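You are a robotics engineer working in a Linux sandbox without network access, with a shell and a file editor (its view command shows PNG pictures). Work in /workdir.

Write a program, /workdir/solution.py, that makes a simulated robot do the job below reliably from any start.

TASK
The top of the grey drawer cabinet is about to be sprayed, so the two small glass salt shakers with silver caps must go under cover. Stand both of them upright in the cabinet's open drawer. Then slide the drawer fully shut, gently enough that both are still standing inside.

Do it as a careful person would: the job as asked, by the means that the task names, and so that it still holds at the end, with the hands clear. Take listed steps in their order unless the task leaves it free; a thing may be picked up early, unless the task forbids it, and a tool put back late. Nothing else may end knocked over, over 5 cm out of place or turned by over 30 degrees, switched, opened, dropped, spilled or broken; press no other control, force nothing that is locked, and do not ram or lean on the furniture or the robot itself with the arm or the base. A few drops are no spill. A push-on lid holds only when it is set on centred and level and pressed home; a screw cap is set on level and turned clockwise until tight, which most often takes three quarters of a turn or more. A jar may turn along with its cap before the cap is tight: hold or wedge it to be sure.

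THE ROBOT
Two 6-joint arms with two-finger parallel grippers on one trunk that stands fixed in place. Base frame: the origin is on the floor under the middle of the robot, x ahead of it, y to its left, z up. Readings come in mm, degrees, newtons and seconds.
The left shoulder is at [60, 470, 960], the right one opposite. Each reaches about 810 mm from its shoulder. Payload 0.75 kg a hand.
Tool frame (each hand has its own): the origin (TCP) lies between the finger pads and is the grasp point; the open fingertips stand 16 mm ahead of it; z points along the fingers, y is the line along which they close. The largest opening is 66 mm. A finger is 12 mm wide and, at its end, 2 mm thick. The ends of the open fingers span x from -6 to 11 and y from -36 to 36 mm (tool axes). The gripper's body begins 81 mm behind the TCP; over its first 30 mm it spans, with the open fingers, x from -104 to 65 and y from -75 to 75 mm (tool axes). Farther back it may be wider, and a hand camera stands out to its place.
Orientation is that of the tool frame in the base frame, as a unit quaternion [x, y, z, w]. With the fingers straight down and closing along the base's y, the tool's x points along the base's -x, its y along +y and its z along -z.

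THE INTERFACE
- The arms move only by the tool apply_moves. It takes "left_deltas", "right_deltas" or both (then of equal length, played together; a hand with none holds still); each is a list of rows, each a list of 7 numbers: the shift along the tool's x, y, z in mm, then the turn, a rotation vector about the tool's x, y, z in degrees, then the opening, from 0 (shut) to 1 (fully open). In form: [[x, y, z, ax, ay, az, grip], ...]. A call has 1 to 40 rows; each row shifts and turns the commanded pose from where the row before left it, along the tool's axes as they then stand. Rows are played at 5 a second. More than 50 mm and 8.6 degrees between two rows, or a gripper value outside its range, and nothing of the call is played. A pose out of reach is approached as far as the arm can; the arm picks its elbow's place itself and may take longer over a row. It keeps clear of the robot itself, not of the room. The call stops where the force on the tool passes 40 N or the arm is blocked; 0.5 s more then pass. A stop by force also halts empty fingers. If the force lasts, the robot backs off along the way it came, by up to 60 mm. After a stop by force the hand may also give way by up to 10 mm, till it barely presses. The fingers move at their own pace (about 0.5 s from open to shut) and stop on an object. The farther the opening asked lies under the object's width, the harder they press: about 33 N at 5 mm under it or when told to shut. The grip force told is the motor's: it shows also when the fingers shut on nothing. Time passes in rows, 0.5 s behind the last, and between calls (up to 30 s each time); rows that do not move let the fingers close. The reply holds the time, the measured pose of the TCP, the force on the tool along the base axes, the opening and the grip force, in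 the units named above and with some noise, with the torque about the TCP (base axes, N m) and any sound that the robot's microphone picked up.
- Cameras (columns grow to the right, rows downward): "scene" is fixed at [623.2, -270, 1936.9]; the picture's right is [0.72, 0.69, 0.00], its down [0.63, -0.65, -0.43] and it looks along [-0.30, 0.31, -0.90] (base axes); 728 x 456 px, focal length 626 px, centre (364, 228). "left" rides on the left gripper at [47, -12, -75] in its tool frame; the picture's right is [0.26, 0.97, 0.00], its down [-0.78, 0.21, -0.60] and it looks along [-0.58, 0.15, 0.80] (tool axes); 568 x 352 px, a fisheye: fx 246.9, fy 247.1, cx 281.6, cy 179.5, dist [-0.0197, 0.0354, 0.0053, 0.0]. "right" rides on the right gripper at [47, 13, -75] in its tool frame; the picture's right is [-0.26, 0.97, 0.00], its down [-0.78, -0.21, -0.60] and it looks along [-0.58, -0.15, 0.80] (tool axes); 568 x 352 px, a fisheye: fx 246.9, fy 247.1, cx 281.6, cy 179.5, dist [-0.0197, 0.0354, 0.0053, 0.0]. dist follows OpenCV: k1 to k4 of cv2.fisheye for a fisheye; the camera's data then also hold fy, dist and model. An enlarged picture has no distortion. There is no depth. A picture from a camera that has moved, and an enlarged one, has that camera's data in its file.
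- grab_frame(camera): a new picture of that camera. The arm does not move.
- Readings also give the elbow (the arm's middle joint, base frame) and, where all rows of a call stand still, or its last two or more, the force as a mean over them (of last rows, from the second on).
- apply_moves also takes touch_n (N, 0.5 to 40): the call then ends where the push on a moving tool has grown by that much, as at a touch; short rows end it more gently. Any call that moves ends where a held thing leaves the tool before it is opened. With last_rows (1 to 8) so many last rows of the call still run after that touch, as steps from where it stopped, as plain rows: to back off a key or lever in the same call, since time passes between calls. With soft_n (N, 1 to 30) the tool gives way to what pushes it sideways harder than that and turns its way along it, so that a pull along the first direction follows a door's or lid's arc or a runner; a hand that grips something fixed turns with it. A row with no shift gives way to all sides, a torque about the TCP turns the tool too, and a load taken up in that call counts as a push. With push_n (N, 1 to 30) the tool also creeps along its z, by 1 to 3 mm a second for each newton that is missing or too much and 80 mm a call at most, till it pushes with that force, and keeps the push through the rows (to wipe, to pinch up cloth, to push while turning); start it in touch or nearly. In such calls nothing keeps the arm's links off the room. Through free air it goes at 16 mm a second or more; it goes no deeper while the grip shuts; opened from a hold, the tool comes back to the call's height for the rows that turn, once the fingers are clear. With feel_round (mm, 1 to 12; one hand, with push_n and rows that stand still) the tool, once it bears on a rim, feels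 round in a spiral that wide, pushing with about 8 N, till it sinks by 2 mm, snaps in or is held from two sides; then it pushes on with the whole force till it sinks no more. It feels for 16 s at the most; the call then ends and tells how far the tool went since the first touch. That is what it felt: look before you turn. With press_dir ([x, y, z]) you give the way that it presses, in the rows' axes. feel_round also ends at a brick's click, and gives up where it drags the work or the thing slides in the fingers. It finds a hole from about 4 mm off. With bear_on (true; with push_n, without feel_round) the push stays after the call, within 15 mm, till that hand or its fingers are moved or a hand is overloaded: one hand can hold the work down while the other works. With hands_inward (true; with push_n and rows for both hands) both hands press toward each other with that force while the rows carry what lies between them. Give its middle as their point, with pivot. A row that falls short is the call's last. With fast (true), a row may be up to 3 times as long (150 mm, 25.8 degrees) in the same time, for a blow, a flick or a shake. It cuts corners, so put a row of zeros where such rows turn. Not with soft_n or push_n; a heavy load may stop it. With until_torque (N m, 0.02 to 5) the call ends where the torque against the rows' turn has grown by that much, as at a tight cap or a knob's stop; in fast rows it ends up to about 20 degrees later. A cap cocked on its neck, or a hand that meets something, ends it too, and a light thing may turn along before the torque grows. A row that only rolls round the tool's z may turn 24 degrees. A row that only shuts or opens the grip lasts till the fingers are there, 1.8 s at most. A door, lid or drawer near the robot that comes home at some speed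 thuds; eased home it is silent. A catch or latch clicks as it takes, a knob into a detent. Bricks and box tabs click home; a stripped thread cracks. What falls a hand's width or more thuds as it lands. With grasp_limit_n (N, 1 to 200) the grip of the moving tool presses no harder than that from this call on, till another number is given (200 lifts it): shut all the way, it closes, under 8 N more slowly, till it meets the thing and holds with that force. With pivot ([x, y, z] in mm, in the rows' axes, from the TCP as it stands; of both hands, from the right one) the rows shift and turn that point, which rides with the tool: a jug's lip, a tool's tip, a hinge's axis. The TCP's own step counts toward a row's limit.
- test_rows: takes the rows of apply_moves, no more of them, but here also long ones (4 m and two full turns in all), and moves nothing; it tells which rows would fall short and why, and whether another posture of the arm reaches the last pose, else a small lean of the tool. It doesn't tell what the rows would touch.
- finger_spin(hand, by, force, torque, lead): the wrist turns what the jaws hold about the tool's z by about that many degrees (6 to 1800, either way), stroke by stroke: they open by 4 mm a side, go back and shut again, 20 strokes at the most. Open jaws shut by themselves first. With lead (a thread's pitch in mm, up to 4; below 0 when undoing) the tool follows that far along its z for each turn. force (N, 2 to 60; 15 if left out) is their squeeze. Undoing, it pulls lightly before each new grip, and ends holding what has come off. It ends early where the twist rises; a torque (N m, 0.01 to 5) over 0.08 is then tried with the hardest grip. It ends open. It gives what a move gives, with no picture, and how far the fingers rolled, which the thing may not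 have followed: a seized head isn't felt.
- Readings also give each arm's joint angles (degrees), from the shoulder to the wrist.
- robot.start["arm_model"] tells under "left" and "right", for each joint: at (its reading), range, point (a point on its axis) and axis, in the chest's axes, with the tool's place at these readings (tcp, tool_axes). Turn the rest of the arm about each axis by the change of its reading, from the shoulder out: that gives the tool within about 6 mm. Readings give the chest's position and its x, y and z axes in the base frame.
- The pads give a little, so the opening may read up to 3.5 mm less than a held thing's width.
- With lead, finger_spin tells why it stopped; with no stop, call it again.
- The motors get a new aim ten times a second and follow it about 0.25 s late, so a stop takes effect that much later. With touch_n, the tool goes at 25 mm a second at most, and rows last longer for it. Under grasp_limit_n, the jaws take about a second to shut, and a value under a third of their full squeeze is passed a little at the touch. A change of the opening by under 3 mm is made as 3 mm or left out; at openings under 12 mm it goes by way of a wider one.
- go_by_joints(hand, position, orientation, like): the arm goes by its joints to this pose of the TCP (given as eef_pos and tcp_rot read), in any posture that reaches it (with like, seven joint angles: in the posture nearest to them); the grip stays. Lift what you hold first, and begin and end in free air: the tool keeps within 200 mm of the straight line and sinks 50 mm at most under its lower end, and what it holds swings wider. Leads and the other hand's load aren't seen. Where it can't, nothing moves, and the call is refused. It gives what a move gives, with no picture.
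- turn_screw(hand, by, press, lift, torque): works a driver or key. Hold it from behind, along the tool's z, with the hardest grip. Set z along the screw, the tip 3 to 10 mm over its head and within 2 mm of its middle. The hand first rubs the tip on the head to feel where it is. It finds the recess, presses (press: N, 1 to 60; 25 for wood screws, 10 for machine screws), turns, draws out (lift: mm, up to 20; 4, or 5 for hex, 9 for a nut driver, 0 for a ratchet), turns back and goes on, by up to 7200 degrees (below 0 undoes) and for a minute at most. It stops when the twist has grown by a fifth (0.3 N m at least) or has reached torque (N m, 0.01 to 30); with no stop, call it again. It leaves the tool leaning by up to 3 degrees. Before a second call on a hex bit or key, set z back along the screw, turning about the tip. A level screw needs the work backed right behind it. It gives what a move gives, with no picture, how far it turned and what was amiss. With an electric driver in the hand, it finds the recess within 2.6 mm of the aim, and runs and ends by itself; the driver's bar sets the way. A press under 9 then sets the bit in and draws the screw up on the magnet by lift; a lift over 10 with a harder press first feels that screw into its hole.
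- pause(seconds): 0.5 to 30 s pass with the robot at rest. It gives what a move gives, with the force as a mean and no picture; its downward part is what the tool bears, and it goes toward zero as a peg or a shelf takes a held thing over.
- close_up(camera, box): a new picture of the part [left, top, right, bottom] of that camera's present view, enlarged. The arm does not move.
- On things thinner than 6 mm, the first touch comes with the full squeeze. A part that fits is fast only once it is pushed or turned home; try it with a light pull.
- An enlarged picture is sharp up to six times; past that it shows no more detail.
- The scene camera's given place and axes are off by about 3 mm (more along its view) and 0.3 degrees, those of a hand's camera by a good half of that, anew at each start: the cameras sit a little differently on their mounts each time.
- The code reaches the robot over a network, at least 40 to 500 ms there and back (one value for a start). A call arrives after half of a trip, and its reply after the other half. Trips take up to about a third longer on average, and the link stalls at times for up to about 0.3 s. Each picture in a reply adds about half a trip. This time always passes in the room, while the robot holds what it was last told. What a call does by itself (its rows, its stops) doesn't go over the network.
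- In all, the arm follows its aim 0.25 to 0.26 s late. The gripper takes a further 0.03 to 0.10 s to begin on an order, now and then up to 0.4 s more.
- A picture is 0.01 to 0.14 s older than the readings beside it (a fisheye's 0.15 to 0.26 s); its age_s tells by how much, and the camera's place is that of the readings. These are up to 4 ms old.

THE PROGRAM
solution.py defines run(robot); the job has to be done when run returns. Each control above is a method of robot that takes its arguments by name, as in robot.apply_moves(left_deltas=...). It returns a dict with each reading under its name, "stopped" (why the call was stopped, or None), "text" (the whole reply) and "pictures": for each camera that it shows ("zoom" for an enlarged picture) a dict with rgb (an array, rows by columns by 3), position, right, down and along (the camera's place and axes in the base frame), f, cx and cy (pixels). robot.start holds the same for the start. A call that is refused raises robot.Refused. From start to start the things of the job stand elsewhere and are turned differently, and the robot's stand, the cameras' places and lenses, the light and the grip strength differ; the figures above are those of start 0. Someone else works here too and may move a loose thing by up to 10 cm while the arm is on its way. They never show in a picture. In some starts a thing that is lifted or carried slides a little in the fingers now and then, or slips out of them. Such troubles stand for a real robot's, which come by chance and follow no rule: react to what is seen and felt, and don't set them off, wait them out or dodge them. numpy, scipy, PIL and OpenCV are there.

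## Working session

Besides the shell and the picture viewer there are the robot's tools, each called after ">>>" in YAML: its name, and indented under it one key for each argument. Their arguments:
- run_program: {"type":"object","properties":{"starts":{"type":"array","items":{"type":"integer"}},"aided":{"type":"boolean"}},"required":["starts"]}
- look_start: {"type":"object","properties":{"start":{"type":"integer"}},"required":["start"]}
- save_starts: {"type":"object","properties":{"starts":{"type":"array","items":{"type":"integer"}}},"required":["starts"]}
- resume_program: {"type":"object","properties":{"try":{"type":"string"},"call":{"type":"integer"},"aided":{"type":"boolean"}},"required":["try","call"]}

Start 0 reads:
t: 0.0
left_eef_pos: [259.9, 128.9, 1112.1]
left_tcp_rot: [0.001, 1.0, 0.004, -0.003]
left_contact_force: [-0.4, 1.0, -1.2]
left_ft_torque: [0.04, -0.01, 0.0]
left_grip_width: 66.0
left_gripper_force: 0.1
left_joint angles: [59.6, 8.7, 0.0, 68.9, 0.1, 103.0, 59.5]
left_elbow: [113.0, 380.0, 1247.0]
right_eef_pos: [356.2, -683.6, 1075.8]
right_tcp_rot: [0.0, 1.0, 0.011, -0.016]
right_contact_force: [-0.5, 0.0, 0.1]
right_ft_torque: [0.07, 0.0, 0.04]
right_grip_width: 66.0
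right_gripper_force: 0.0
right_joint angles: [-35.7, 2.7, 0.0, 83.8, 0.0, 95.7, -35.7]
right_elbow: [119.1, -513.1, 1257.0]
chest position: [0.1, -0.1, 960.2]
chest axes: [[1.0, -0.0004, 0.0], [0.0004, 1.0, 0.0], [0.0, 0.0, 1.0]]
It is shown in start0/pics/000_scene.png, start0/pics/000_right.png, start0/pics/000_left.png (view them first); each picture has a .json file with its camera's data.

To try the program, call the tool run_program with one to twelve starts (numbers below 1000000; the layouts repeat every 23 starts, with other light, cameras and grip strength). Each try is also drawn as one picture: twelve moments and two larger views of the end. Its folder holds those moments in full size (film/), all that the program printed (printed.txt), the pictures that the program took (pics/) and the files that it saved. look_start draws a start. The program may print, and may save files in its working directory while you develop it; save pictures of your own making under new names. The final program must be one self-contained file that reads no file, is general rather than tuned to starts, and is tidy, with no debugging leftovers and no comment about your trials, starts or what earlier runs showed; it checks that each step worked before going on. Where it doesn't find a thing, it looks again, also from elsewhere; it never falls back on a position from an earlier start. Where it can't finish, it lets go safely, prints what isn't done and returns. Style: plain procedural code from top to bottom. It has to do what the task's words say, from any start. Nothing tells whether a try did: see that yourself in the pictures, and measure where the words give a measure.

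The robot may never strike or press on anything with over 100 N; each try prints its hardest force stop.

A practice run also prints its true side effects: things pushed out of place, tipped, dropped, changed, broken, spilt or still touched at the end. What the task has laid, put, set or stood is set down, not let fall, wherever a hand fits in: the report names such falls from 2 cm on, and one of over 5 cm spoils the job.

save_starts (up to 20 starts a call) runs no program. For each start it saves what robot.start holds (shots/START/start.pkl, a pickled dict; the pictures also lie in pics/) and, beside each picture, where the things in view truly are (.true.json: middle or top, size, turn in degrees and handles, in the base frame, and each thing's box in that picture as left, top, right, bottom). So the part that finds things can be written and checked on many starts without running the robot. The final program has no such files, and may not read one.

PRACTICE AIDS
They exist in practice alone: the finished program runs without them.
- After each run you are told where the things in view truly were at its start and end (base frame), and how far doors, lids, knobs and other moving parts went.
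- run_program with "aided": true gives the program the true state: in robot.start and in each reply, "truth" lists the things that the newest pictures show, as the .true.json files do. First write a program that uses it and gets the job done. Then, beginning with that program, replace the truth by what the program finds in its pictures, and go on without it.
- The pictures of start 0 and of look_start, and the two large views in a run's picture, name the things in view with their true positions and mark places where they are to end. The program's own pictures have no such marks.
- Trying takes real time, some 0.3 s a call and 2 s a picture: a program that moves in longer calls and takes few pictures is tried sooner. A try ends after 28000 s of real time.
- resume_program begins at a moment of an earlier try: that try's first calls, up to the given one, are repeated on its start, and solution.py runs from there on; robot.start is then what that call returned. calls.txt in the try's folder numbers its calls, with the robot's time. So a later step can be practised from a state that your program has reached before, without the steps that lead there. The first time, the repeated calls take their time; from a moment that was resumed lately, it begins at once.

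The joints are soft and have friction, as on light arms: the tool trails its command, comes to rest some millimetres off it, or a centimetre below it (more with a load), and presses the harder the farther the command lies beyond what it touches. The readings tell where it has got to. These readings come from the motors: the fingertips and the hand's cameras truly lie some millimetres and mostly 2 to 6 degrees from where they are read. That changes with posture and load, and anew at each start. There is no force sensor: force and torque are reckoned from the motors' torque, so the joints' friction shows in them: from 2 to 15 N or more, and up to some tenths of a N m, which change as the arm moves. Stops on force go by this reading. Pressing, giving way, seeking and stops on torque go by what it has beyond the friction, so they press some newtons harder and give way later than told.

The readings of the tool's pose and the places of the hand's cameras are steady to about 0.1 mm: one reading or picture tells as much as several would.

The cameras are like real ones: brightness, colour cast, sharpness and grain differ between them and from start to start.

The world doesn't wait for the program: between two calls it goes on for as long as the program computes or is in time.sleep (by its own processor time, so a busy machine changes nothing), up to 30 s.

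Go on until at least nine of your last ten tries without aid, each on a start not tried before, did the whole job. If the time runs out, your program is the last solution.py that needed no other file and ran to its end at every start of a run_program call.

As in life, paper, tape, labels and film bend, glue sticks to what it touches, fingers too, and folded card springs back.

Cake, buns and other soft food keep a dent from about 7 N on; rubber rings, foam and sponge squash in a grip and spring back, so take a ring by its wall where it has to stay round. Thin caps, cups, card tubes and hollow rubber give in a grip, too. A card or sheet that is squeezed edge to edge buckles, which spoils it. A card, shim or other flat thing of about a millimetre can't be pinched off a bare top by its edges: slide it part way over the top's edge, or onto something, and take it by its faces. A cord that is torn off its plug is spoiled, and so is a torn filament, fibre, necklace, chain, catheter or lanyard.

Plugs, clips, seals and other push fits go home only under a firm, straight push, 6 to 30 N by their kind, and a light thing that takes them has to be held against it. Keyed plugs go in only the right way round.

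```bash
cd /workdir; ls -laR . | head -50; cat start0/pics/*.json; nproc; python3 -c "import cv2, scipy, numpy; print(cv2.__version__, scipy.__version__, numpy.__version__)"
```

```text
.:
total 16
drwxr-xr-x  4 agent agent 4096 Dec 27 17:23 .
drwxr-xr-x 22 root  root  4096 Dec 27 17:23 ..
drwxr-xr-x  2 agent agent 4096 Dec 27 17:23 pics
drwxr-xr-x  3 agent agent 4096 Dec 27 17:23 start0

./pics:
total 8
drwxr-xr-x 2 agent agent 4096 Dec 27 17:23 .
drwxr-xr-x 4 agent agent 4096 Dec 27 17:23 ..

./start0:
total 12
drwxr-xr-x 3 agent agent 4096 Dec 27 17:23 .
drwxr-xr-x 4 agent agent 4096 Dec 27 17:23 ..
drwxr-xr-x 2 agent agent 4096 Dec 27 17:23 pics

./start0/pics:
total 1044
drwxr-xr-x 2 agent agent   4096 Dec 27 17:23 .
drwxr-xr-x 3 agent agent   4096 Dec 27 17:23 ..
-rw-r--r-- 1 agent agent    267 Jan  1  1970 000_left.json
-rw-r--r-- 1 agent agent 291433 Jan  1  1970 000_left.png
-rw-r--r-- 1 agent agent    271 Jan  1  1970 000_right.json
-rw-r--r-- 1 agent agent 275236 Jan  1  1970 000_right.png
-rw-r--r-- 1 agent agent    196 Jan  1  1970 000_scene.json
-rw-r--r-- 1 agent agent 473086 Jan  1  1970 000_scene.png
{"position": [212.9, 116.5, 1189.2], "right": [-0.2536, 0.9673, 0.0091], "down": [0.78, 0.1989, 0.5933], "along": [0.5721, 0.1575, -0.8049], "f": 246.9, "cx": 281.6, "cy": 179.5, "fy": 247.1, "dist": [-0.0197, 0.0354, 0.0053, 0.0], "model": "fisheye", "age_s": 0.217}{"position": [310.8, -671.4, 1152.9], "right": [0.2574, 0.9662, 0.0125], "down": [0.7933, -0.2188, 0.5682], "along": [0.5518, -0.1363, -0.8229], "f": 246.9, "cx": 281.6, "cy": 179.5, "fy": 247.1, "dist": [-0.0197, 0.0354, 0.0053, 0.0], "model": "fisheye", "age_s": 0.246}{"position": [623.2, -270.0, 1936.9], "right": [0.7207, 0.6933, 0.0], "down": [0.6269, -0.6517, -0.4269], "along": [-0.2959, 0.3076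, -0.9043], "f": 626.4, "cx": 364.0, "cy": 228.0, "age_s": 0.084}2
4.12.0 1.16.1 2.3.5
```

View /workdir/start0/pics/000_scene.png

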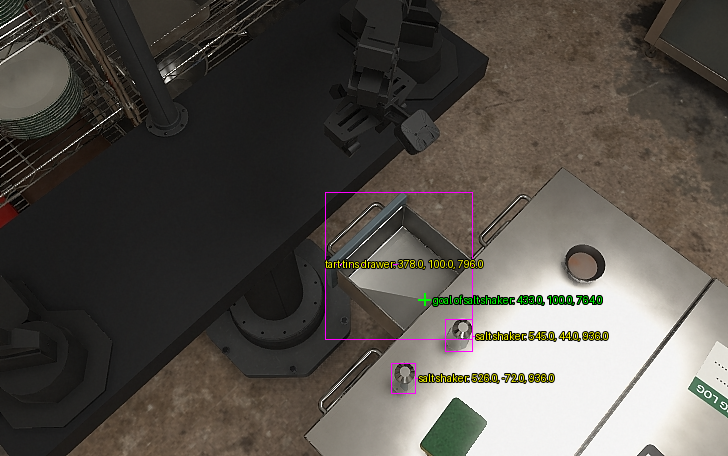

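View /workdir/start0/pics/000_right.png

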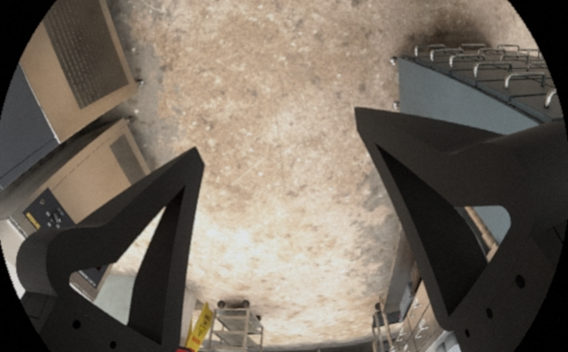

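View /workdir/start0/pics/000_left.png

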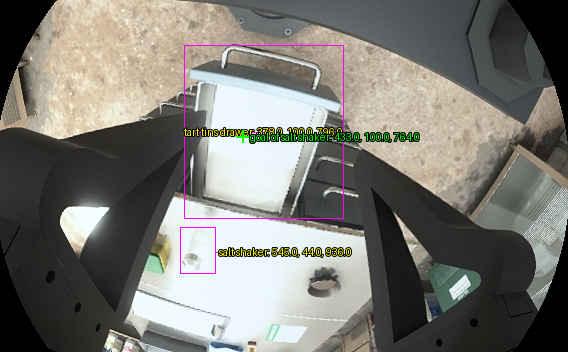

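>>> save_starts:
  starts: [0,1,2,3,4,5,6,7,8,9,10,11,12,13,14,15,16,17,18,19]

```text
shots/0: start.pkl, pics/000_scene.true.json, pics/000_right.true.json, pics/000_left.true.json
shots/1: start.pkl, pics/000_scene.true.json, pics/000_right.true.json, pics/000_left.true.json
shots/2: start.pkl, pics/000_scene.true.json, pics/000_right.true.json, pics/000_left.true.json
shots/3: start.pkl, pics/000_scene.true.json, pics/000_right.true.json, pics/000_left.true.json
shots/4: start.pkl, pics/000_scene.true.json, pics/000_right.true.json, pics/000_left.true.json
shots/5: start.pkl, pics/000_scene.true.json, pics/000_right.true.json, pics/000_left.true.json
shots/6: start.pkl, pics/000_scene.true.json, pics/000_right.true.json, pics/000_left.true.json
shots/7: start.pkl, pics/000_scene.true.json, pics/000_right.true.json, pics/000_left.true.json
shots/8: start.pkl, pics/000_scene.true.json, pics/000_right.true.json, pics/000_left.true.json
shots/9: start.pkl, pics/000_scene.true.json, pics/000_right.true.json, pics/000_left.true.json
shots/10: start.pkl, pics/000_scene.true.json, pics/000_right.true.json, pics/000_left.true.json
shots/11: start.pkl, pics/000_scene.true.json, pics/000_right.true.json, pics/000_left.true.json
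shots/12: start.pkl, pics/000_scene.true.json, pics/000_right.true.json, pics/000_left.true.json
shots/13: start.pkl, pics/000_scene.true.json, pics/000_right.true.json, pics/000_left.true.json
shots/14: start.pkl, pics/000_scene.true.json, pics/000_right.true.json, pics/000_left.true.json
shots/15: start.pkl, pics/000_scene.true.json, pics/000_right.true.json, pics/000_left.true.json
shots/16: start.pkl, pics/000_scene.true.json, pics/000_right.true.json, pics/000_left.true.json
shots/17: start.pkl, pics/000_scene.true.json, pics/000_right.true.json, pics/000_left.true.json
shots/18: start.pkl, pics/000_scene.true.json, pics/000_right.true.json, pics/000_left.true.json
shots/19: start.pkl, pics/000_scene.true.json, pics/000_right.true.json, pics/000_left.true.json
```

>>> save_starts:
  starts: [20,21,22,23,24,25,26,27,28,29,30,31,32,33,34,35,36,37,38,39]

```text
shots/20: start.pkl, pics/000_scene.true.json, pics/000_right.true.json, pics/000_left.true.json
shots/21: start.pkl, pics/000_scene.true.json, pics/000_right.true.json, pics/000_left.true.json
shots/22: start.pkl, pics/000_scene.true.json, pics/000_right.true.json, pics/000_left.true.json
shots/23: start.pkl, pics/000_scene.true.json, pics/000_right.true.json, pics/000_left.true.json
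shots/24: start.pkl, pics/000_scene.true.json, pics/000_right.true.json, pics/000_left.true.json
shots/25: start.pkl, pics/000_scene.true.json, pics/000_right.true.json, pics/000_left.true.json
shots/26: start.pkl, pics/000_scene.true.json, pics/000_right.true.json, pics/000_left.true.json
shots/27: start.pkl, pics/000_scene.true.json, pics/000_right.true.json, pics/000_left.true.json
shots/28: start.pkl, pics/000_scene.true.json, pics/000_right.true.json, pics/000_left.true.json
shots/29: start.pkl, pics/000_scene.true.json, pics/000_right.true.json, pics/000_left.true.json
shots/30: start.pkl, pics/000_scene.true.json, pics/000_right.true.json, pics/000_left.true.json
shots/31: start.pkl, pics/000_scene.true.json, pics/000_right.true.json, pics/000_left.true.json
shots/32: start.pkl, pics/000_scene.true.json, pics/000_right.true.json, pics/000_left.true.json
shots/33: start.pkl, pics/000_scene.true.json, pics/000_right.true.json, pics/000_left.true.json
shots/34: start.pkl, pics/000_scene.true.json, pics/000_right.true.json, pics/000_left.true.json
shots/35: start.pkl, pics/000_scene.true.json, pics/000_right.true.json, pics/000_left.true.json
shots/36: start.pkl, pics/000_scene.true.json, pics/000_right.true.json, pics/000_left.true.json
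shots/37: start.pkl, pics/000_scene.true.json, pics/000_right.true.json, pics/000_left.true.json
shots/38: start.pkl, pics/000_scene.true.json, pics/000_right.true.json, pics/000_left.true.json
shots/39: start.pkl, pics/000_scene.true.json, pics/000_right.true.json, pics/000_left.true.json
```

```bash
cd /workdir; ls shots/0 shots/0/pics; cat shots/0/pics/*.true.json; echo; python3 -c "
import pickle
d=pickle.load(open('shots/0/start.pkl','rb'))
for k,v in d.items():
    if k=='pictures':
        for c,p in v.items(): print(c,{a:(b.shape if a=='rgb' else b) for a,b in p.items()})
    else: print(k,v)
"
for i in $(seq 0 25); do echo $i; python3 -c "
import json
d=json.load(open('shots/$i/pics/000_scene.true.json'))
print(d)
"; done
```

```text
shots/0:
pics
start.pkl

shots/0/pics:
000_left.json
000_left.png
000_left.true.json
000_right.json
000_right.png
000_right.true.json
000_scene.json
000_scene.png
000_scene.true.json
{"time_s": 0.0, "things": [{"name": "salt shaker", "centre": [526.0, -72.0, 936.0], "size": [40.0, 40.0, 73.0], "yaw": 65.0, "tilt": 0, "foot_top_z": [900.0, 973.0]}, {"name": "tart tins drawer inside", "top": [433.0, 100.0, 764.0], "size": [176.0, 265.0], "yaw": -90.0}, {"name": "salt shaker", "centre": [545.0, 44.0, 936.0], "size": [40.0, 40.0, 73.0], "yaw": -139.0, "tilt": 0, "foot_top_z": [900.0, 973.0], "box": [180, 227, 215, 273]}, {"name": "tart tins drawer", "centre": [378.0, 100.0, 796.0], "handles": [[240.0, 100.0, 820.0]], "moves": "slides", "axis": [-1.0, 0.0, 0.0], "now": 200.0, "shut_open": [0.0, 228.0], "box": [184, 45, 343, 218]}]}{"time_s": 0.0, "things": [{"name": "salt shaker", "centre": [526.0, -72.0, 936.0], "size": [40.0, 40.0, 73.0], "yaw": 65.0, "tilt": 0, "foot_top_z": [900.0, 973.0]}, {"name": "tart tins drawer inside", "top":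 [433.0, 100.0, 764.0], "size": [176.0, 265.0], "yaw": -90.0}, {"name": "salt shaker", "centre": [545.0, 44.0, 936.0], "size": [40.0, 40.0, 73.0], "yaw": -139.0, "tilt": 0, "foot_top_z": [900.0, 973.0]}, {"name": "tart tins drawer", "centre": [378.0, 100.0, 796.0], "handles": [[240.0, 100.0, 820.0]], "moves": "slides", "axis": [-1.0, 0.0, 0.0], "now": 200.0, "shut_open": [0.0, 228.0]}]}{"time_s": 0.0, "things": [{"name": "salt shaker", "centre": [526.0, -72.0, 936.0], "size": [40.0, 40.0, 73.0], "yaw": 65.0, "tilt": 0, "foot_top_z": [900.0, 973.0], "box": [391, 363, 415, 393]}, {"name": "tart tins drawer inside", "top": [433.0, 100.0, 764.0], "size": [176.0, 265.0], "yaw": -90.0}, {"name": "salt shaker", "centre": [545.0, 44.0, 936.0], "size": [40.0, 40.0, 73.0], "yaw": -139.0, "tilt": 0, "foot_top_z": [900.0, 973.0], "box": [445, 319, 472, 351]}, {"name": "tart tins drawer", "centre": [378.0, 100.0, 796.0], "handles": [[240.0, 100.0, 820.0]], "moves": "slides", "axis": [-1.0, 0.0, 0.0], "now": 200.0, "shut_open": [0.0, 228.0], "box": [325, 192, 472, 339]}]}
stopped None
text t: 0.0
left_eef_pos: [259.9, 128.9, 1112.1]
left_tcp_rot: [0.001, 1.0, 0.004, -0.003]
left_contact_force: [-0.4, 1.0, -1.2]
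left_ft_torque: [0.04, -0.01, 0.0]
left_grip_width: 66.0
left_gripper_force: 0.1
left_joint angles: [59.6, 8.7, 0.0, 68.9, 0.1, 103.0, 59.5]
left_elbow: [113.0, 380.0, 1247.0]
right_eef_pos: [356.2, -683.6, 1075.8]
right_tcp_rot: [0.0, 1.0, 0.011, -0.016]
right_contact_force: [-0.5, 0.0, 0.1]
right_ft_torque: [0.07, 0.0, 0.04]
right_grip_width: 66.0
right_gripper_force: 0.0
right_joint angles: [-35.7, 2.7, 0.0, 83.8, 0.0, 95.7, -35.7]
right_elbow: [119.1, -513.1, 1257.0]
chest position: [0.1, -0.1, 960.2]
chest axes: [[1.0, -0.0004, 0.0], [0.0004, 1.0, 0.0], [0.0, 0.0, 1.0]]
t 0.0
left_eef_pos [259.9, 128.9, 1112.1]
left_tcp_rot [0.001, 1.0, 0.004, -0.003]
left_contact_force [-0.4, 1.0, -1.2]
left_ft_torque [0.04, -0.01, 0.0]
left_grip_width 66.0
left_gripper_force 0.1
left_joint angles [59.6, 8.7, 0.0, 68.9, 0.1, 103.0, 59.5]
left_elbow [113.0, 380.0, 1247.0]
right_eef_pos [356.2, -683.6, 1075.8]
right_tcp_rot [0.0, 1.0, 0.011, -0.016]
right_contact_force [-0.5, 0.0, 0.1]
right_ft_torque [0.07, 0.0, 0.04]
right_grip_width 66.0
right_gripper_force 0.0
right_joint angles [-35.7, 2.7, 0.0, 83.8, 0.0, 95.7, -35.7]
right_elbow [119.1, -513.1, 1257.0]
chest position [0.1, -0.1, 960.2]
chest axes [[1.0, -0.0004, 0.0], [0.0004, 1.0, 0.0], [0.0, 0.0, 1.0]]
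scene {'position': array([ 623.2, -270. , 1936.9]), 'right': array([0.7207, 0.6933, 0.    ]), 'down': array([ 0.6269, -0.6517, -0.4269]), 'along': array([-0.2959,  0.3076, -0.9043]), 'f': 626.4, 'cx': 364.0, 'cy': 228.0, 'age_s': 0.084, 'rgb': (456, 728, 3)}
right {'position': array([ 310.8, -671.4, 1152.9]), 'right': array([0.2574, 0.9662, 0.0125]), 'down': array([ 0.7933, -0.2188,  0.5682]), 'along': array([ 0.5518, -0.1363, -0.8229]), 'f': 246.9, 'cx': 281.6, 'cy': 179.5, 'fy': 247.1, 'dist': array([-0.0197,  0.0354,  0.0053,  0.    ]), 'model': 'fisheye', 'age_s': 0.246, 'rgb': (352, 568, 3)}
left {'position': array([ 212.9,  116.5, 1189.2]), 'right': array([-0.2536,  0.9673,  0.0091]), 'down': array([0.78  , 0.1989, 0.5933]), 'along': array([ 0.5721,  0.1575, -0.8049]), 'f': 246.9, 'cx': 281.6, 'cy': 179.5, 'fy': 247.1, 'dist': array([-0.0197,  0.0354,  0.0053,  0.    ]), 'model': 'fisheye', 'age_s': 0.217, 'rgb': (352, 568, 3)}
arm_model {'left': {'at': [59.58, 8.74, 0.0, 68.92, 0.11, 102.97, 59.46], 'range': [[-175.0, 175.0], [-104.0, 70.0], [0.0, 0.0], [2.0, 178.0], [-175.0, 175.0], [-105.0, 126.0], [-175.0, 175.0]], 'point': [[60.0, 470.0, -48.1], [60.0, 470.0, 0.0], [60.0, 470.0, 0.0], [112.9, 379.9, 287.5], [211.8, 211.5, 330.2], [261.3, 127.2, 351.6], [260.5, 128.1, 246.8]], 'axis': [[0.0, 0.0, -1.0], [0.8623, 0.5064, 0.0], [0.0, 0.0, 0.0], [0.8623, 0.5064, 0.0], [-0.4947, 0.8424, -0.2137], [0.8625, 0.506, -0.0018], [0.0071, -0.0086, 0.9999]], 'slides': [False, False, False, False, False, False, False], 'tcp': [259.9, 128.9, 151.9], 'tool_axes': [[-1.0, 0.0017, 0.0064], [0.0018, 1.0, 0.0085], [-0.0064, 0.0086, -0.9999]]}, 'right': {'at': [-35.72, 2.66, 0.0, 83.8, -0.03, 95.72, -35.74], 'range': [[-175.0, 175.0], [-104.0, 70.0], [0.0, 0.0], [2.0, 178.0], [-175.0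, 175.0], [-105.0, 126.0], [-175.0, 175.0]], 'point': [[60.0, -470.0, -48.0], [60.0, -470.0, 0.0], [60.0, -470.0, 0.0], [119.6, -512.9, 296.9], [281.7, -629.4, 309.2], [362.7, -687.7, 315.4], [359.4, -685.4, 210.7]], 'axis': [[0.0, 0.0, 1.0], [0.5838, 0.8119, 0.0], [0.0, 0.0, 0.0], [0.5838, 0.8119, 0.0], [0.8104, -0.5827, 0.0616], [0.5838, 0.8119, -0.0006], [-0.0313, 0.0218, -0.9993]], 'slides': [False, False, False, False, False, False, False], 'tcp': [356.5, -683.3, 115.8], 'tool_axes': [[-0.9995, 0.0002, 0.0306], [0.0008, 0.9998, 0.0218], [-0.0305, 0.0218, -0.9993]]}}
0
{'time_s': 0.0, 'things': [{'name': 'salt shaker', 'centre': [526.0, -72.0, 936.0], 'size': [40.0, 40.0, 73.0], 'yaw': 65.0, 'tilt': 0, 'foot_top_z': [900.0, 973.0], 'box': [391, 363, 415, 393]}, {'name': 'tart tins drawer inside', 'top': [433.0, 100.0, 764.0], 'size': [176.0, 265.0], 'yaw': -90.0}, {'name': 'salt shaker', 'centre': [545.0, 44.0, 936.0], 'size': [40.0, 40.0, 73.0], 'yaw': -139.0, 'tilt': 0, 'foot_top_z': [900.0, 973.0], 'box': [445, 319, 472, 351]}, {'name': 'tart tins drawer', 'centre': [378.0, 100.0, 796.0], 'handles': [[240.0, 100.0, 820.0]], 'moves': 'slides', 'axis': [-1.0, 0.0, 0.0], 'now': 200.0, 'shut_open': [0.0, 228.0], 'box': [325, 192, 472, 339]}]}
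1
{'time_s': 0.0, 'things': [{'name': 'salt shaker', 'centre': [494.0, -7.0, 936.0], 'size': [40.0, 40.0, 73.0], 'yaw': -38.0, 'tilt': 0, 'foot_top_z': [900.0, 973.0], 'box': [468, 307, 494, 343]}, {'name': 'tart tins drawer inside', 'top': [433.0, 150.0, 764.0], 'size': [176.0, 265.0], 'yaw': -90.0}, {'name': 'salt shaker', 'centre': [691.0, 223.0, 936.0], 'size': [40.0, 40.0, 73.0], 'yaw': 151.0, 'tilt': 0, 'foot_top_z': [900.0, 973.0], 'box': [511, 181, 535, 215]}, {'name': 'tart tins drawer', 'centre': [378.0, 150.0, 796.0], 'handles': [[240.0, 150.0, 820.0]], 'moves': 'slides', 'axis': [-1.0, 0.0, 0.0], 'now': 200.0, 'shut_open': [0.0, 228.0], 'box': [308, 240, 458, 376]}, {'name': 'tart tin', 'centre': [620.0, 347.0, 910.0], 'size': [64.0, 67.0, 19.0], 'yaw': -91.0, 'tilt': 0, 'foot_top_z': [900.0, 919.0], 'box': [447, 154, 481, 181]}, {'name': 'nozzles drawer', 'centre': [578.0, 369.0, 796.0], 'handles': [[440.0, 369.0, 820.0]], 'moves': 'slides', 'axis': [-1.0, 0.0, 0.0], 'now': 0.0, 'shut_open': [0.0, 228.0], 'box': [368, 158, 419, 244]}]}
2
{'time_s': 0.0, 'things': [{'name': 'salt shaker', 'centre': [558.0, 180.0, 936.0], 'size': [40.0, 40.0, 73.0], 'yaw': -103.0, 'tilt': 0, 'foot_top_z': [900.0, 973.0], 'box': [402, 145, 421, 173]}, {'name': 'tart tins drawer inside', 'top': [432.0, 200.0, 764.0], 'size': [176.0, 265.0], 'yaw': -90.0}, {'name': 'salt shaker', 'centre': [640.0, 158.0, 936.0], 'size': [40.0, 40.0, 73.0], 'yaw': 139.0, 'tilt': 0, 'foot_top_z': [900.0, 973.0], 'box': [429, 121, 450, 150]}, {'name': 'tart tins drawer', 'centre': [378.0, 200.0, 796.0], 'handles': [[240.0, 200.0, 820.0]], 'moves': 'slides', 'axis': [-1.0, 0.0, 0.0], 'now': 200.0, 'shut_open': [0.0, 228.0], 'box': [294, 174, 423, 302]}, {'name': 'dariole mold', 'centre': [554.0, 24.0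, 791.0], 'size': [56.0, 59.0, 55.0], 'yaw': 26.0, 'tilt': 0, 'foot_top_z': [763.0, 819.0]}, {'name': 'dariole mold', 'centre': [551.0, -63.0, 791.0], 'size': [56.0, 59.0, 55.0], 'yaw': -75.0, 'tilt': 0, 'foot_top_z': [763.0, 819.0]}, {'name': 'sponge', 'centre': [640.0, 20.0, 916.0], 'corners': [[614.0, -27.0, 929.0], [674.0, -22.0, 903.0], [666.0, 67.0, 903.0], [606.0, 62.0, 917.0]], 'top_z': 932.0, 'box': [467, 147, 520, 193]}, {'name': 'dariole molds drawer', 'centre': [578.0, -19.0, 796.0], 'handles': [[440.0, -19.0, 820.0]], 'moves': 'slides', 'axis': [-1.0, 0.0, 0.0], 'now': 0.0, 'shut_open': [0.0, 228.0], 'box': [420, 220, 511, 282]}, {'name': 'tart tin', 'centre': [619.0, 397.0, 910.0], 'size': [64.0, 67.0, 19.0], 'yaw': -91.0, 'tilt': 0, 'foot_top_z': [900.0, 919.0], 'box': [330, 83, 360, 110]}]}
3
{'time_s': 0.0, 'things': [{'name': 'salt shaker', 'centre': [528.0, 195.0, 936.0], 'size': [40.0, 40.0, 73.0], 'yaw': -93.0, 'tilt': 0, 'foot_top_z': [900.0, 973.0], 'box': [281, 341, 311, 370]}, {'name': 'tart tins drawer inside', 'top': [433.0, 150.0, 764.0], 'size': [176.0, 265.0], 'yaw': -90.0}, {'name': 'salt shaker', 'centre': [647.0, 153.0, 936.0], 'size': [40.0, 40.0, 73.0], 'yaw': -1.0, 'tilt': 0, 'foot_top_z': [900.0, 973.0], 'box': [189, 361, 226, 393]}, {'name': 'tart tins drawer', 'centre': [378.0, 150.0, 796.0], 'handles': [[240.0, 150.0, 820.0]], 'moves': 'slides', 'axis': [-1.0, 0.0, 0.0], 'now': 200.0, 'shut_open': [0.0, 228.0], 'box': [283, 181, 463, 360]}, {'name': 'tart tin', 'centre': [620.0, 347.0, 910.0], 'size': [64.0, 67.0, 19.0], 'yaw': -91.0, 'tilt': 0, 'foot_top_z': [900.0, 919.0]}, {'name': 'nozzles drawer', 'centre': [578.0, 369.0, 796.0], 'handles': [[440.0, 369.0, 820.0]], 'moves': 'slides', 'axis': [-1.0, 0.0, 0.0], 'now': 0.0, 'shut_open':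 [0.0, 228.0], 'box': [353, 364, 435, 456]}, {'name': 'sponge', 'centre': [640.0, -30.0, 916.0], 'corners': [[614.0, -78.0, 929.0], [674.0, -72.0, 903.0], [666.0, 17.0, 903.0], [606.0, 12.0, 917.0]], 'top_z': 932.0, 'box': [110, 228, 186, 303]}, {'name': 'dariole molds drawer', 'centre': [578.0, -69.0, 796.0], 'handles': [[440.0, -69.0, 820.0]], 'moves': 'slides', 'axis': [-1.0, 0.0, 0.0], 'now': 0.0, 'shut_open': [0.0, 228.0], 'box': [211, 142, 285, 253]}]}
4
{'time_s': 0.0, 'things': [{'name': 'salt shaker', 'centre': [533.0, -189.0, 936.0], 'size': [40.0, 40.0, 73.0], 'yaw': 95.0, 'tilt': 0, 'foot_top_z': [900.0, 973.0], 'box': [410, 334, 441, 371]}, {'name': 'tart tins drawer inside', 'top': [432.0, -100.0, 764.0], 'size': [176.0, 265.0], 'yaw': -90.0}, {'name': 'salt shaker', 'centre': [674.0, -184.0, 936.0], 'size': [40.0, 40.0, 73.0], 'yaw': -37.0, 'tilt': 0, 'foot_top_z': [900.0, 973.0], 'box': [507, 379, 547, 415]}, {'name': 'tart tins drawer', 'centre': [378.0, -100.0, 796.0], 'handles': [[240.0, -100.0, 820.0]], 'moves': 'slides', 'axis': [-1.0, 0.0, 0.0], 'now': 200.0, 'shut_open': [0.0, 228.0], 'box': [260, 185, 430, 360]}, {'name': 'tart tin', 'centre': [619.0, 97.0, 910.0], 'size': [64.0, 67.0, 19.0], 'yaw': -91.0, 'tilt': 0, 'foot_top_z': [900.0, 919.0], 'box': [532, 187, 580, 230]}, {'name': 'nozzles drawer', 'centre': [578.0, 119.0, 796.0], 'handles': [[440.0, 119.0, 820.0]], 'moves': 'slides', 'axis': [-1.0, 0.0, 0.0], 'now': 0.0, 'shut_open': [0.0, 228.0], 'box': [426, 150, 473, 223]}, {'name': 'sponge', 'centre': [640.0, -280.0, 916.0], 'corners': [[614.0, -328.0, 929.0], [674.0, -322.0, 903.0], [666.0, -233.0, 903.0], [606.0, -238.0, 917.0]], 'top_z': 932.0, 'box': [445, 411, 509, 456]}, {'name': 'dariole molds drawer', 'centre': [578.0, -319.0, 796.0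], 'handles': [[440.0, -319.0, 820.0]], 'moves': 'slides', 'axis': [-1.0, 0.0, 0.0], 'now': 0.0, 'shut_open': [0.0, 228.0], 'box': [303, 378, 361, 456]}]}
5
{'time_s': 0.0, 'things': [{'name': 'salt shaker', 'centre': [536.0, -385.0, 936.0], 'size': [40.0, 40.0, 73.0], 'yaw': 176.0, 'tilt': 0, 'foot_top_z': [900.0, 973.0], 'box': [168, 376, 201, 404]}, {'name': 'tart tins drawer inside', 'top': [412.0, -200.0, 764.0], 'size': [176.0, 265.0], 'yaw': -135.0}, {'name': 'salt shaker', 'centre': [457.0, -296.0, 936.0], 'size': [40.0, 40.0, 73.0], 'yaw': 125.0, 'tilt': 0, 'foot_top_z': [900.0, 973.0], 'box': [214, 314, 243, 344]}, {'name': 'tart tins drawer', 'centre': [374.0, -161.0, 796.0], 'handles': [[276.0, -64.0, 820.0]], 'moves': 'slides', 'axis': [-0.71, 0.71, 0.0], 'now': 200.0, 'shut_open': [0.0, 228.0], 'box': [232, 209, 371, 342]}, {'name': 'descaler spray trigger', 'centre': [404.0, -643.0, 1102.0], 'handles': [[400.0, -647.0, 1088.0]], 'moves': 'turns', 'axis': [0.71, -0.71, 0.0], 'pivot': [409.0, -638.0, 1132.0], 'now': -0.0, 'shut_open': [0.0, 24.0]}, {'name': 'sponge', 'centre': [431.0, -474.0, 916.0], 'corners': [[380.0, -489.0, 929.0], [425.0, -527.0, 903.0], [483.0, -459.0, 903.0], [437.0, -420.0, 917.0]], 'top_z': 932.0, 'box': [89, 318, 160, 375]}, {'name': 'descaler spray bottle', 'centre': [432.0, -615.0, 1028.0], 'size': [105.0, 86.0, 256.0], 'yaw': 45.0, 'tilt': 0, 'foot_top_z': [900.0, 1156.0], 'handles': [[438.0, -608.0, 1080.0]], 'box': [0, 333, 74, 401]}, {'name': 'dariole molds drawer', 'centre': [360.0, -458.0, 796.0], 'handles': [[262.0, -360.0, 820.0]], 'moves': 'slides', 'axis': [-0.71, 0.71, 0.0], 'now': 0.0, 'shut_open': [0.0, 228.0], 'box': [155, 244, 219, 284]}]}
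6
{'time_s': 0.0, 'things': [{'name': 'salt shaker', 'centre': [533.0, 36.0, 936.0], 'size': [40.0, 40.0, 73.0], 'yaw': -102.0, 'tilt': 0, 'foot_top_z': [900.0, 973.0], 'box': [489, 243, 514, 275]}, {'name': 'tart tins drawer inside', 'top': [433.0, 200.0, 764.0], 'size': [176.0, 265.0], 'yaw': -90.0}, {'name': 'salt shaker', 'centre': [560.0, 100.0, 936.0], 'size': [40.0, 40.0, 73.0], 'yaw': 34.0, 'tilt': 0, 'foot_top_z': [900.0, 973.0], 'box': [482, 209, 507, 242]}, {'name': 'tart tins drawer', 'centre': [378.0, 200.0, 796.0], 'handles': [[240.0, 200.0, 820.0]], 'moves': 'slides', 'axis': [-1.0, 0.0, 0.0], 'now': 200.0, 'shut_open': [0.0, 228.0], 'box': [308, 187, 457, 326]}, {'name': 'tart tin', 'centre': [620.0, 397.0, 910.0], 'size': [64.0, 67.0, 19.0], 'yaw': -91.0, 'tilt': 0, 'foot_top_z': [900.0, 919.0], 'box': [422, 94, 455, 123]}, {'name': 'nozzles drawer', 'centre': [578.0, 419.0, 796.0], 'handles': [[440.0, 419.0, 820.0]], 'moves': 'slides', 'axis': [-1.0, 0.0, 0.0], 'now': 0.0, 'shut_open': [0.0, 228.0], 'box': [350, 130, 404, 194]}, {'name': 'sponge', 'centre': [640.0, 20.0, 916.0], 'corners': [[614.0, -28.0, 929.0], [674.0, -22.0, 903.0], [666.0, 67.0, 903.0], [606.0, 62.0, 917.0]], 'top_z': 932.0, 'box': [523, 216, 583, 274]}, {'name': 'napkin rings drawer', 'centre': [578.0, 200.0, 675.0], 'handles': [[440.0, 200.0, 699.0]], 'moves': 'slides', 'axis': [-1.0, 0.0, 0.0], 'now': 0.0, 'shut_open': [0.0, 228.0], 'box': [430, 277, 451, 304]}]}
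< truncated lines 73-90 >
... [900.0, 973.0], 'box': [198, 372, 229, 395]}, {'name': 'tart tins drawer', 'centre': [374.0, -161.0, 796.0], 'handles': [[276.0, -64.0, 820.0]], 'moves': 'slides', 'axis': [-0.71, 0.71, 0.0], 'now': 200.0, 'shut_open': [0.0, 228.0], 'box': [242, 212, 363, 333]}, {'name': 'sponge', 'centre': [431.0, -474.0, 916.0], 'corners': [[380.0, -489.0, 929.0], [425.0, -527.0, 903.0], [483.0, -459.0, 903.0], [437.0, -420.0, 917.0]], 'top_z': 932.0, 'box': [124, 372, 191, 417]}, {'name': 'descaler spray bottle', 'centre': [432.0, -615.0, 1028.0], 'size': [105.0, 86.0, 256.0], 'yaw': 45.0, 'tilt': 0, 'foot_top_z': [900.0, 1156.0], 'handles': [[438.0, -608.0, 1080.0]], 'box': [0, 417, 117, 456]}, {'name': 'dariole molds drawer', 'centre': [360.0, -458.0, 796.0], 'handles': [[262.0, -360.0, 820.0]], 'moves': 'slides', 'axis': [-0.71, 0.71, 0.0], 'now': 0.0, 'shut_open': [0.0, 228.0], 'box': [151, 281, 224, 307]}, {'name': 'egg cups drawer', 'centre': [360.0, -458.0, 675.0], 'handles': [[262.0, -360.0, 699.0]], 'moves': 'slides', 'axis': [-0.71, 0.71, 0.0], 'now': 0.0, 'shut_open': [0.0, 228.0], 'box': [175, 293, 238, 311]}]}
16
{'time_s': 0.0, 'things': [{'name': 'salt shaker', 'centre': [554.0, 16.0, 936.0], 'size': [40.0, 40.0, 73.0], 'yaw': -157.0, 'tilt': 0, 'foot_top_z': [900.0, 973.0], 'box': [442, 328, 468, 352]}, {'name': 'tart tins drawer inside', 'top': [482.0, 200.0, 764.0], 'size': [176.0, 265.0], 'yaw': -90.0}, {'name': 'salt shaker', 'centre': [540.0, 146.0, 936.0], 'size': [40.0, 40.0, 73.0], 'yaw': -39.0, 'tilt': 0, 'foot_top_z': [900.0, 973.0], 'box': [467, 255, 494, 280]}, {'name': 'tart tins drawer', 'centre': [428.0, 200.0, 796.0], 'handles': [[290.0, 200.0, 820.0]], 'moves': 'slides', 'axis': [-1.0, 0.0, 0.0], 'now': 200.0, 'shut_open':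 [0.0, 228.0], 'box': [347, 160, 498, 294]}, {'name': 'tart tin', 'centre': [669.0, 397.0, 910.0], 'size': [64.0, 67.0, 19.0], 'yaw': -91.0, 'tilt': 0, 'foot_top_z': [900.0, 919.0], 'box': [585, 154, 625, 193]}, {'name': 'nozzles drawer', 'centre': [628.0, 419.0, 796.0], 'handles': [[490.0, 419.0, 820.0]], 'moves': 'slides', 'axis': [-1.0, 0.0, 0.0], 'now': 0.0, 'shut_open': [0.0, 228.0], 'box': [490, 98, 545, 197]}, {'name': 'sponge', 'centre': [690.0, 20.0, 916.0], 'corners': [[664.0, -27.0, 929.0], [724.0, -22.0, 903.0], [716.0, 67.0, 903.0], [656.0, 62.0, 917.0]], 'top_z': 932.0, 'box': [501, 342, 557, 408]}]}
17
{'time_s': 0.0, 'things': [{'name': 'salt shaker', 'centre': [479.0, -346.0, 936.0], 'size': [40.0, 40.0, 73.0], 'yaw': -21.0, 'tilt': 0, 'foot_top_z': [900.0, 973.0], 'box': [223, 258, 253, 289]}, {'name': 'tart tins drawer inside', 'top': [412.0, -200.0, 764.0], 'size': [176.0, 265.0], 'yaw': -135.0}, {'name': 'salt shaker', 'centre': [619.0, -318.0, 936.0], 'size': [40.0, 40.0, 73.0], 'yaw': 38.0, 'tilt': 0, 'foot_top_z': [900.0, 973.0], 'box': [203, 350, 236, 377]}, {'name': 'tart tins drawer', 'centre': [374.0, -161.0, 796.0], 'handles': [[276.0, -64.0, 820.0]], 'moves': 'slides', 'axis': [-0.71, 0.71, 0.0], 'now': 200.0, 'shut_open': [0.0, 228.0], 'box': [298, 185, 454, 340]}, {'name': 'descaler spray trigger', 'centre': [404.0, -643.0, 1102.0], 'handles': [[400.0, -647.0, 1088.0]], 'moves': 'turns', 'axis': [0.71, -0.71, 0.0], 'pivot': [409.0, -638.0, 1132.0], 'now': -0.0, 'shut_open': [0.0, 24.0], 'box': [44, 125, 55, 137]}, {'name': 'descaler spray bottle', 'centre': [432.0, -615.0, 1028.0], 'size': [105.0, 86.0, 256.0], 'yaw': 45.0, 'tilt': 0, 'foot_top_z': [900.0, 1156.0], 'handles': [[438.0, -608.0, 1080.0]], 'box': [16, 104, 133, 229]}, {'name':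 'sponge', 'centre': [431.0, -474.0, 916.0], 'corners': [[380.0, -489.0, 929.0], [425.0, -527.0, 903.0], [483.0, -459.0, 903.0], [437.0, -420.0, 917.0]], 'top_z': 932.0, 'box': [149, 191, 210, 258]}, {'name': 'dariole molds drawer', 'centre': [360.0, -458.0, 796.0], 'handles': [[262.0, -360.0, 820.0]], 'moves': 'slides', 'axis': [-0.71, 0.71, 0.0], 'now': 0.0, 'shut_open': [0.0, 228.0], 'box': [258, 147, 303, 218]}]}
18
{'time_s': 0.0, 'things': [{'name': 'salt shaker', 'centre': [469.0, -245.0, 936.0], 'size': [40.0, 40.0, 73.0], 'yaw': -99.0, 'tilt': 0, 'foot_top_z': [900.0, 973.0], 'box': [220, 251, 252, 275]}, {'name': 'tart tins drawer inside', 'top': [412.0, -200.0, 764.0], 'size': [176.0, 265.0], 'yaw': -135.0}, {'name': 'salt shaker', 'centre': [473.0, -374.0, 936.0], 'size': [40.0, 40.0, 73.0], 'yaw': -6.0, 'tilt': 0, 'foot_top_z': [900.0, 973.0], 'box': [174, 180, 208, 208]}, {'name': 'tart tins drawer', 'centre': [374.0, -161.0, 796.0], 'handles': [[276.0, -64.0, 820.0]], 'moves': 'slides', 'axis': [-0.71, 0.71, 0.0], 'now': 200.0, 'shut_open': [0.0, 228.0], 'box': [250, 208, 412, 355]}, {'name': 'sponge', 'centre': [431.0, -474.0, 916.0], 'corners': [[380.0, -489.0, 929.0], [425.0, -527.0, 903.0], [483.0, -459.0, 903.0], [437.0, -420.0, 917.0]], 'top_z': 932.0, 'box': [157, 94, 210, 158]}, {'name': 'descaler spray bottle', 'centre': [432.0, -615.0, 1028.0], 'size': [105.0, 86.0, 256.0], 'yaw': 45.0, 'tilt': 0, 'foot_top_z': [900.0, 1156.0], 'handles': [[438.0, -608.0, 1080.0]], 'box': [55, 0, 166, 89]}, {'name': 'dariole molds drawer', 'centre': [360.0, -458.0, 796.0], 'handles': [[262.0, -360.0, 820.0]], 'moves': 'slides', 'axis': [-0.71, 0.71, 0.0], 'now': 0.0, 'shut_open': [0.0, 228.0], 'box': [279, 77, 327, 205]}, {'name': 'egg cups drawer', 'centre': [360.0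, -458.0, 675.0], 'handles': [[262.0, -360.0, 699.0]], 'moves': 'slides', 'axis': [-0.71, 0.71, 0.0], 'now': 0.0, 'shut_open': [0.0, 228.0], 'box': [280, 97, 331, 212]}, {'name': 'tart tin', 'centre': [683.0, -193.0, 910.0], 'size': [64.0, 67.0, 19.0], 'yaw': -136.0, 'tilt': 0, 'foot_top_z': [900.0, 919.0], 'box': [112, 345, 158, 392]}]}
19
{'time_s': 0.0, 'things': [{'name': 'salt shaker', 'centre': [510.0, 157.0, 936.0], 'size': [40.0, 40.0, 73.0], 'yaw': 116.0, 'tilt': 0, 'foot_top_z': [900.0, 973.0], 'box': [452, 287, 482, 313]}, {'name': 'tart tins drawer inside', 'top': [432.0, 250.0, 764.0], 'size': [176.0, 265.0], 'yaw': -90.0}, {'name': 'salt shaker', 'centre': [568.0, 231.0, 936.0], 'size': [40.0, 40.0, 73.0], 'yaw': -72.0, 'tilt': 0, 'foot_top_z': [900.0, 973.0], 'box': [505, 263, 538, 288]}, {'name': 'tart tins drawer', 'centre': [378.0, 250.0, 796.0], 'handles': [[240.0, 250.0, 820.0]], 'moves': 'slides', 'axis': [-1.0, 0.0, 0.0], 'now': 200.0, 'shut_open': [0.0, 228.0], 'box': [325, 131, 491, 291]}, {'name': 'tart tin', 'centre': [619.0, 447.0, 910.0], 'size': [64.0, 67.0, 19.0], 'yaw': -91.0, 'tilt': 0, 'foot_top_z': [900.0, 919.0], 'box': [587, 147, 632, 191]}, {'name': 'nozzles drawer', 'centre': [578.0, 469.0, 796.0], 'handles': [[440.0, 469.0, 820.0]], 'moves': 'slides', 'axis': [-1.0, 0.0, 0.0], 'now': 0.0, 'shut_open': [0.0, 228.0], 'box': [483, 74, 550, 189]}]}
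20
{'time_s': 0.0, 'things': [{'name': 'salt shaker', 'centre': [499.0, -261.0, 936.0], 'size': [40.0, 40.0, 73.0], 'yaw': 33.0, 'tilt': 0, 'foot_top_z': [900.0, 973.0], 'box': [201, 312, 231, 337]}, {'name': 'tart tins drawer inside', 'top': [412.0, -200.0, 764.0], 'size': [176.0, 265.0], 'yaw': -135.0}, {'name': 'salt shaker', 'centre': [610.0, -235.0, 936.0], 'size': [40.0, 40.0, 73.0], 'yaw': 104.0, 'tilt': 0, 'foot_top_z': [900.0, 973.0], 'box': [215, 377, 245, 400]}, {'name': 'tart tins drawer', 'centre': [374.0, -161.0, 796.0], 'handles': [[276.0, -64.0, 820.0]], 'moves': 'slides', 'axis': [-0.71, 0.71, 0.0], 'now': 200.0, 'shut_open': [0.0, 228.0], 'box': [212, 194, 353, 337]}, {'name': 'sponge', 'centre': [431.0, -474.0, 916.0], 'corners': [[380.0, -489.0, 929.0], [425.0, -527.0, 903.0], [483.0, -459.0, 903.0], [437.0, -420.0, 917.0]], 'top_z': 932.0, 'box': [70, 267, 136, 325]}, {'name': 'descaler spray bottle', 'centre': [432.0, -615.0, 1028.0], 'size': [105.0, 86.0, 256.0], 'yaw': 45.0, 'tilt': 0, 'foot_top_z': [900.0, 1156.0], 'handles': [[438.0, -608.0, 1080.0]], 'box': [0, 267, 56, 328]}, {'name': 'dariole molds drawer', 'centre': [360.0, -458.0, 796.0], 'handles': [[262.0, -360.0, 820.0]], 'moves': 'slides', 'axis': [-0.71, 0.71, 0.0], 'now': 0.0, 'shut_open': [0.0, 228.0], 'box': [152, 202, 209, 256]}, {'name': 'egg cups drawer', 'centre': [360.0, -458.0, 675.0], 'handles': [[262.0, -360.0, 699.0]], 'moves': 'slides', 'axis': [-0.71, 0.71, 0.0], 'now': 0.0, 'shut_open': [0.0, 228.0], 'box': [172, 222, 222, 259]}]}
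21
{'time_s': 0.0, 'things': [{'name': 'salt shaker', 'centre': [496.0, 153.0, 936.0], 'size': [40.0, 40.0, 73.0], 'yaw': 125.0, 'tilt': 0, 'foot_top_z': [900.0, 973.0], 'box': [278, 185, 298, 213]}, {'name': 'tart tins drawer inside', 'top': [432.0, 200.0, 764.0], 'size': [176.0, 265.0], 'yaw': -90.0}, {'name': 'salt shaker', 'centre': [652.0, 260.0, 936.0], 'size': [40.0, 40.0, 73.0], 'yaw': 81.0, 'tilt': 0, 'foot_top_z': [900.0, 973.0], 'box': [268, 120, 286, 147]}, {'name': 'tart tins drawer', 'centre': [378.0, 200.0, 796.0], 'handles': [[240.0, 200.0, 820.0]], 'moves': 'slides', 'axis': [-1.0, 0.0, 0.0], 'now': 200.0, 'shut_open': [0.0, 228.0], 'box': [187, 200, 315, 320]}, {'name': 'tart tin', 'centre': [619.0, 397.0, 910.0], 'size': [64.0, 67.0, 19.0], 'yaw': -91.0, 'tilt': 0, 'foot_top_z': [900.0, 919.0], 'box': [207, 120, 236, 144]}, {'name': 'nozzles drawer', 'centre': [578.0, 419.0, 796.0], 'handles': [[440.0, 419.0, 820.0]], 'moves': 'slides', 'axis': [-1.0, 0.0, 0.0], 'now': 0.0, 'shut_open': [0.0, 228.0], 'box': [165, 178, 236, 217]}]}
22
{'time_s': 0.0, 'things': [{'name': 'salt shaker', 'centre': [512.0, -372.0, 936.0], 'size': [40.0, 40.0, 73.0], 'yaw': 66.0, 'tilt': 0, 'foot_top_z': [900.0, 973.0], 'box': [518, 155, 545, 183]}, {'name': 'tart tins drawer inside', 'top': [412.0, -200.0, 764.0], 'size': [176.0, 265.0], 'yaw': -135.0}, {'name': 'salt shaker', 'centre': [601.0, -344.0, 936.0], 'size': [40.0, 40.0, 73.0], 'yaw': -119.0, 'tilt': 0, 'foot_top_z': [900.0, 973.0], 'box': [500, 117, 524, 147]}, {'name': 'tart tins drawer', 'centre': [374.0, -161.0, 796.0], 'handles': [[276.0, -64.0, 820.0]], 'moves': 'slides', 'axis': [-0.71, 0.71, 0.0], 'now': 200.0, 'shut_open': [0.0, 228.0], 'box': [364, 186, 499, 323]}, {'name': 'descaler spray bottle', 'centre':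 [432.0, -615.0, 1028.0], 'size': [105.0, 86.0, 256.0], 'yaw': 45.0, 'tilt': 0, 'foot_top_z': [900.0, 1156.0], 'handles': [[438.0, -608.0, 1080.0]], 'box': [627, 164, 682, 221]}, {'name': 'sponge', 'centre': [431.0, -474.0, 916.0], 'corners': [[380.0, -489.0, 929.0], [425.0, -527.0, 903.0], [483.0, -459.0, 903.0], [437.0, -420.0, 917.0]], 'top_z': 932.0, 'box': [556, 180, 612, 231]}, {'name': 'dariole molds drawer', 'centre': [360.0, -458.0, 796.0], 'handles': [[262.0, -360.0, 820.0]], 'moves': 'slides', 'axis': [-0.71, 0.71, 0.0], 'now': 0.0, 'shut_open': [0.0, 228.0], 'box': [491, 247, 588, 323]}]}
23
{'time_s': 0.0, 'things': [{'name': 'salt shaker', 'centre': [526.0, -72.0, 936.0], 'size': [40.0, 40.0, 73.0], 'yaw': 65.0, 'tilt': 0, 'foot_top_z': [900.0, 973.0], 'box': [244, 107, 267, 136]}, {'name': 'tart tins drawer inside', 'top': [433.0, 100.0, 764.0], 'size': [176.0, 265.0], 'yaw': -90.0}, {'name': 'salt shaker', 'centre': [545.0, 44.0, 936.0], 'size': [40.0, 40.0, 73.0], 'yaw': -139.0, 'tilt': 0, 'foot_top_z': [900.0, 973.0], 'box': [186, 110, 212, 140]}, {'name': 'tart tins drawer', 'centre': [378.0, 100.0, 796.0], 'handles': [[240.0, 100.0, 820.0]], 'moves': 'slides', 'axis': [-1.0, 0.0, 0.0], 'now': 200.0, 'shut_open': [0.0, 228.0], 'box': [144, 160, 261, 290]}, {'name': 'tart tin', 'centre': [619.0, 297.0, 910.0], 'size': [64.0, 67.0, 19.0], 'yaw': -91.0, 'tilt': 0, 'foot_top_z': [900.0, 919.0], 'box': [58, 105, 92, 136]}, {'name': 'nozzles drawer', 'centre': [578.0, 319.0, 796.0], 'handles': [[440.0, 319.0, 820.0]], 'moves': 'slides', 'axis': [-1.0, 0.0, 0.0], 'now': 0.0, 'shut_open': [0.0, 228.0], 'box': [79, 181, 144, 207]}, {'name': 'sponge', 'centre': [640.0, -80.0, 916.0], 'corners': [[614.0, -128.0, 929.0], [674.0, -122.0, 903.0], [666.0, -33.0, 903.0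], [606.0, -38.0, 917.0]], 'top_z': 932.0, 'box': [226, 55, 277, 98]}, {'name': 'dariole mold', 'centre': [554.0, -77.0, 791.0], 'size': [56.0, 59.0, 55.0], 'yaw': 26.0, 'tilt': 0, 'foot_top_z': [763.0, 819.0]}]}
24
{'time_s': 0.0, 'things': [{'name': 'salt shaker', 'centre': [494.0, -7.0, 936.0], 'size': [40.0, 40.0, 73.0], 'yaw': -38.0, 'tilt': 0, 'foot_top_z': [900.0, 973.0], 'box': [308, 183, 325, 206]}, {'name': 'tart tins drawer inside', 'top': [433.0, 150.0, 764.0], 'size': [176.0, 265.0], 'yaw': -90.0}, {'name': 'salt shaker', 'centre': [691.0, 223.0, 936.0], 'size': [40.0, 40.0, 73.0], 'yaw': 151.0, 'tilt': 0, 'foot_top_z': [900.0, 973.0], 'box': [232, 101, 251, 126]}, {'name': 'tart tins drawer', 'centre': [378.0, 150.0, 796.0], 'handles': [[240.0, 150.0, 820.0]], 'moves': 'slides', 'axis': [-1.0, 0.0, 0.0], 'now': 200.0, 'shut_open': [0.0, 228.0], 'box': [202, 197, 302, 298]}, {'name': 'tart tin', 'centre': [620.0, 347.0, 910.0], 'size': [64.0, 67.0, 19.0], 'yaw': -91.0, 'tilt': 0, 'foot_top_z': [900.0, 919.0], 'box': [177, 123, 204, 147]}, {'name': 'nozzles drawer', 'centre': [578.0, 369.0, 796.0], 'handles': [[440.0, 369.0, 820.0]], 'moves': 'slides', 'axis': [-1.0, 0.0, 0.0], 'now': 0.0, 'shut_open': [0.0, 228.0], 'box': [143, 189, 225, 214]}]}
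25
{'time_s': 0.0, 'things': [{'name': 'salt shaker', 'centre': [558.0, 180.0, 936.0], 'size': [40.0, 40.0, 73.0], 'yaw': -103.0, 'tilt': 0, 'foot_top_z': [900.0, 973.0], 'box': [395, 144, 413, 173]}, {'name': 'tart tins drawer inside', 'top': [432.0, 200.0, 764.0], 'size': [176.0, 265.0], 'yaw': -90.0}, {'name': 'salt shaker', 'centre': [640.0, 158.0, 936.0], 'size': [40.0, 40.0, 73.0], 'yaw': 139.0, 'tilt': 0, 'foot_top_z': [900.0, 973.0], 'box': [417, 121, 436, 150]}, {'name': 'tart tins drawer', 'centre': [378.0, 200.0, 796.0], 'handles': [[240.0, 200.0, 820.0]], 'moves': 'slides', 'axis': [-1.0, 0.0, 0.0], 'now': 200.0, 'shut_open': [0.0, 228.0], 'box': [300, 182, 422, 304]}, {'name': 'dariole mold', 'centre': [551.0, -63.0, 791.0], 'size': [56.0, 59.0, 55.0], 'yaw': -75.0, 'tilt': 0, 'foot_top_z': [763.0, 819.0]}, {'name': 'dariole mold', 'centre': [554.0, 24.0, 791.0], 'size': [56.0, 59.0, 55.0], 'yaw': 26.0, 'tilt': 0, 'foot_top_z': [763.0, 819.0]}, {'name': 'sponge', 'centre': [640.0, 20.0, 916.0], 'corners': [[614.0, -27.0, 929.0], [674.0, -22.0, 903.0], [666.0, 67.0, 903.0], [606.0, 62.0, 917.0]], 'top_z': 932.0, 'box': [457, 142, 506, 181]}, {'name': 'dariole molds drawer', 'centre': [578.0, -19.0, 796.0], 'handles': [[440.0, -19.0, 820.0]], 'moves': 'slides', 'axis': [-1.0, 0.0, 0.0], 'now': 0.0, 'shut_open': [0.0, 228.0], 'box': [419, 215, 454, 243]}, {'name': 'tart tin', 'centre': [619.0, 397.0, 910.0], 'size': [64.0, 67.0, 19.0], 'yaw': -91.0, 'tilt': 0, 'foot_top_z': [900.0, 919.0], 'box': [318, 100, 347, 124]}]}
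```

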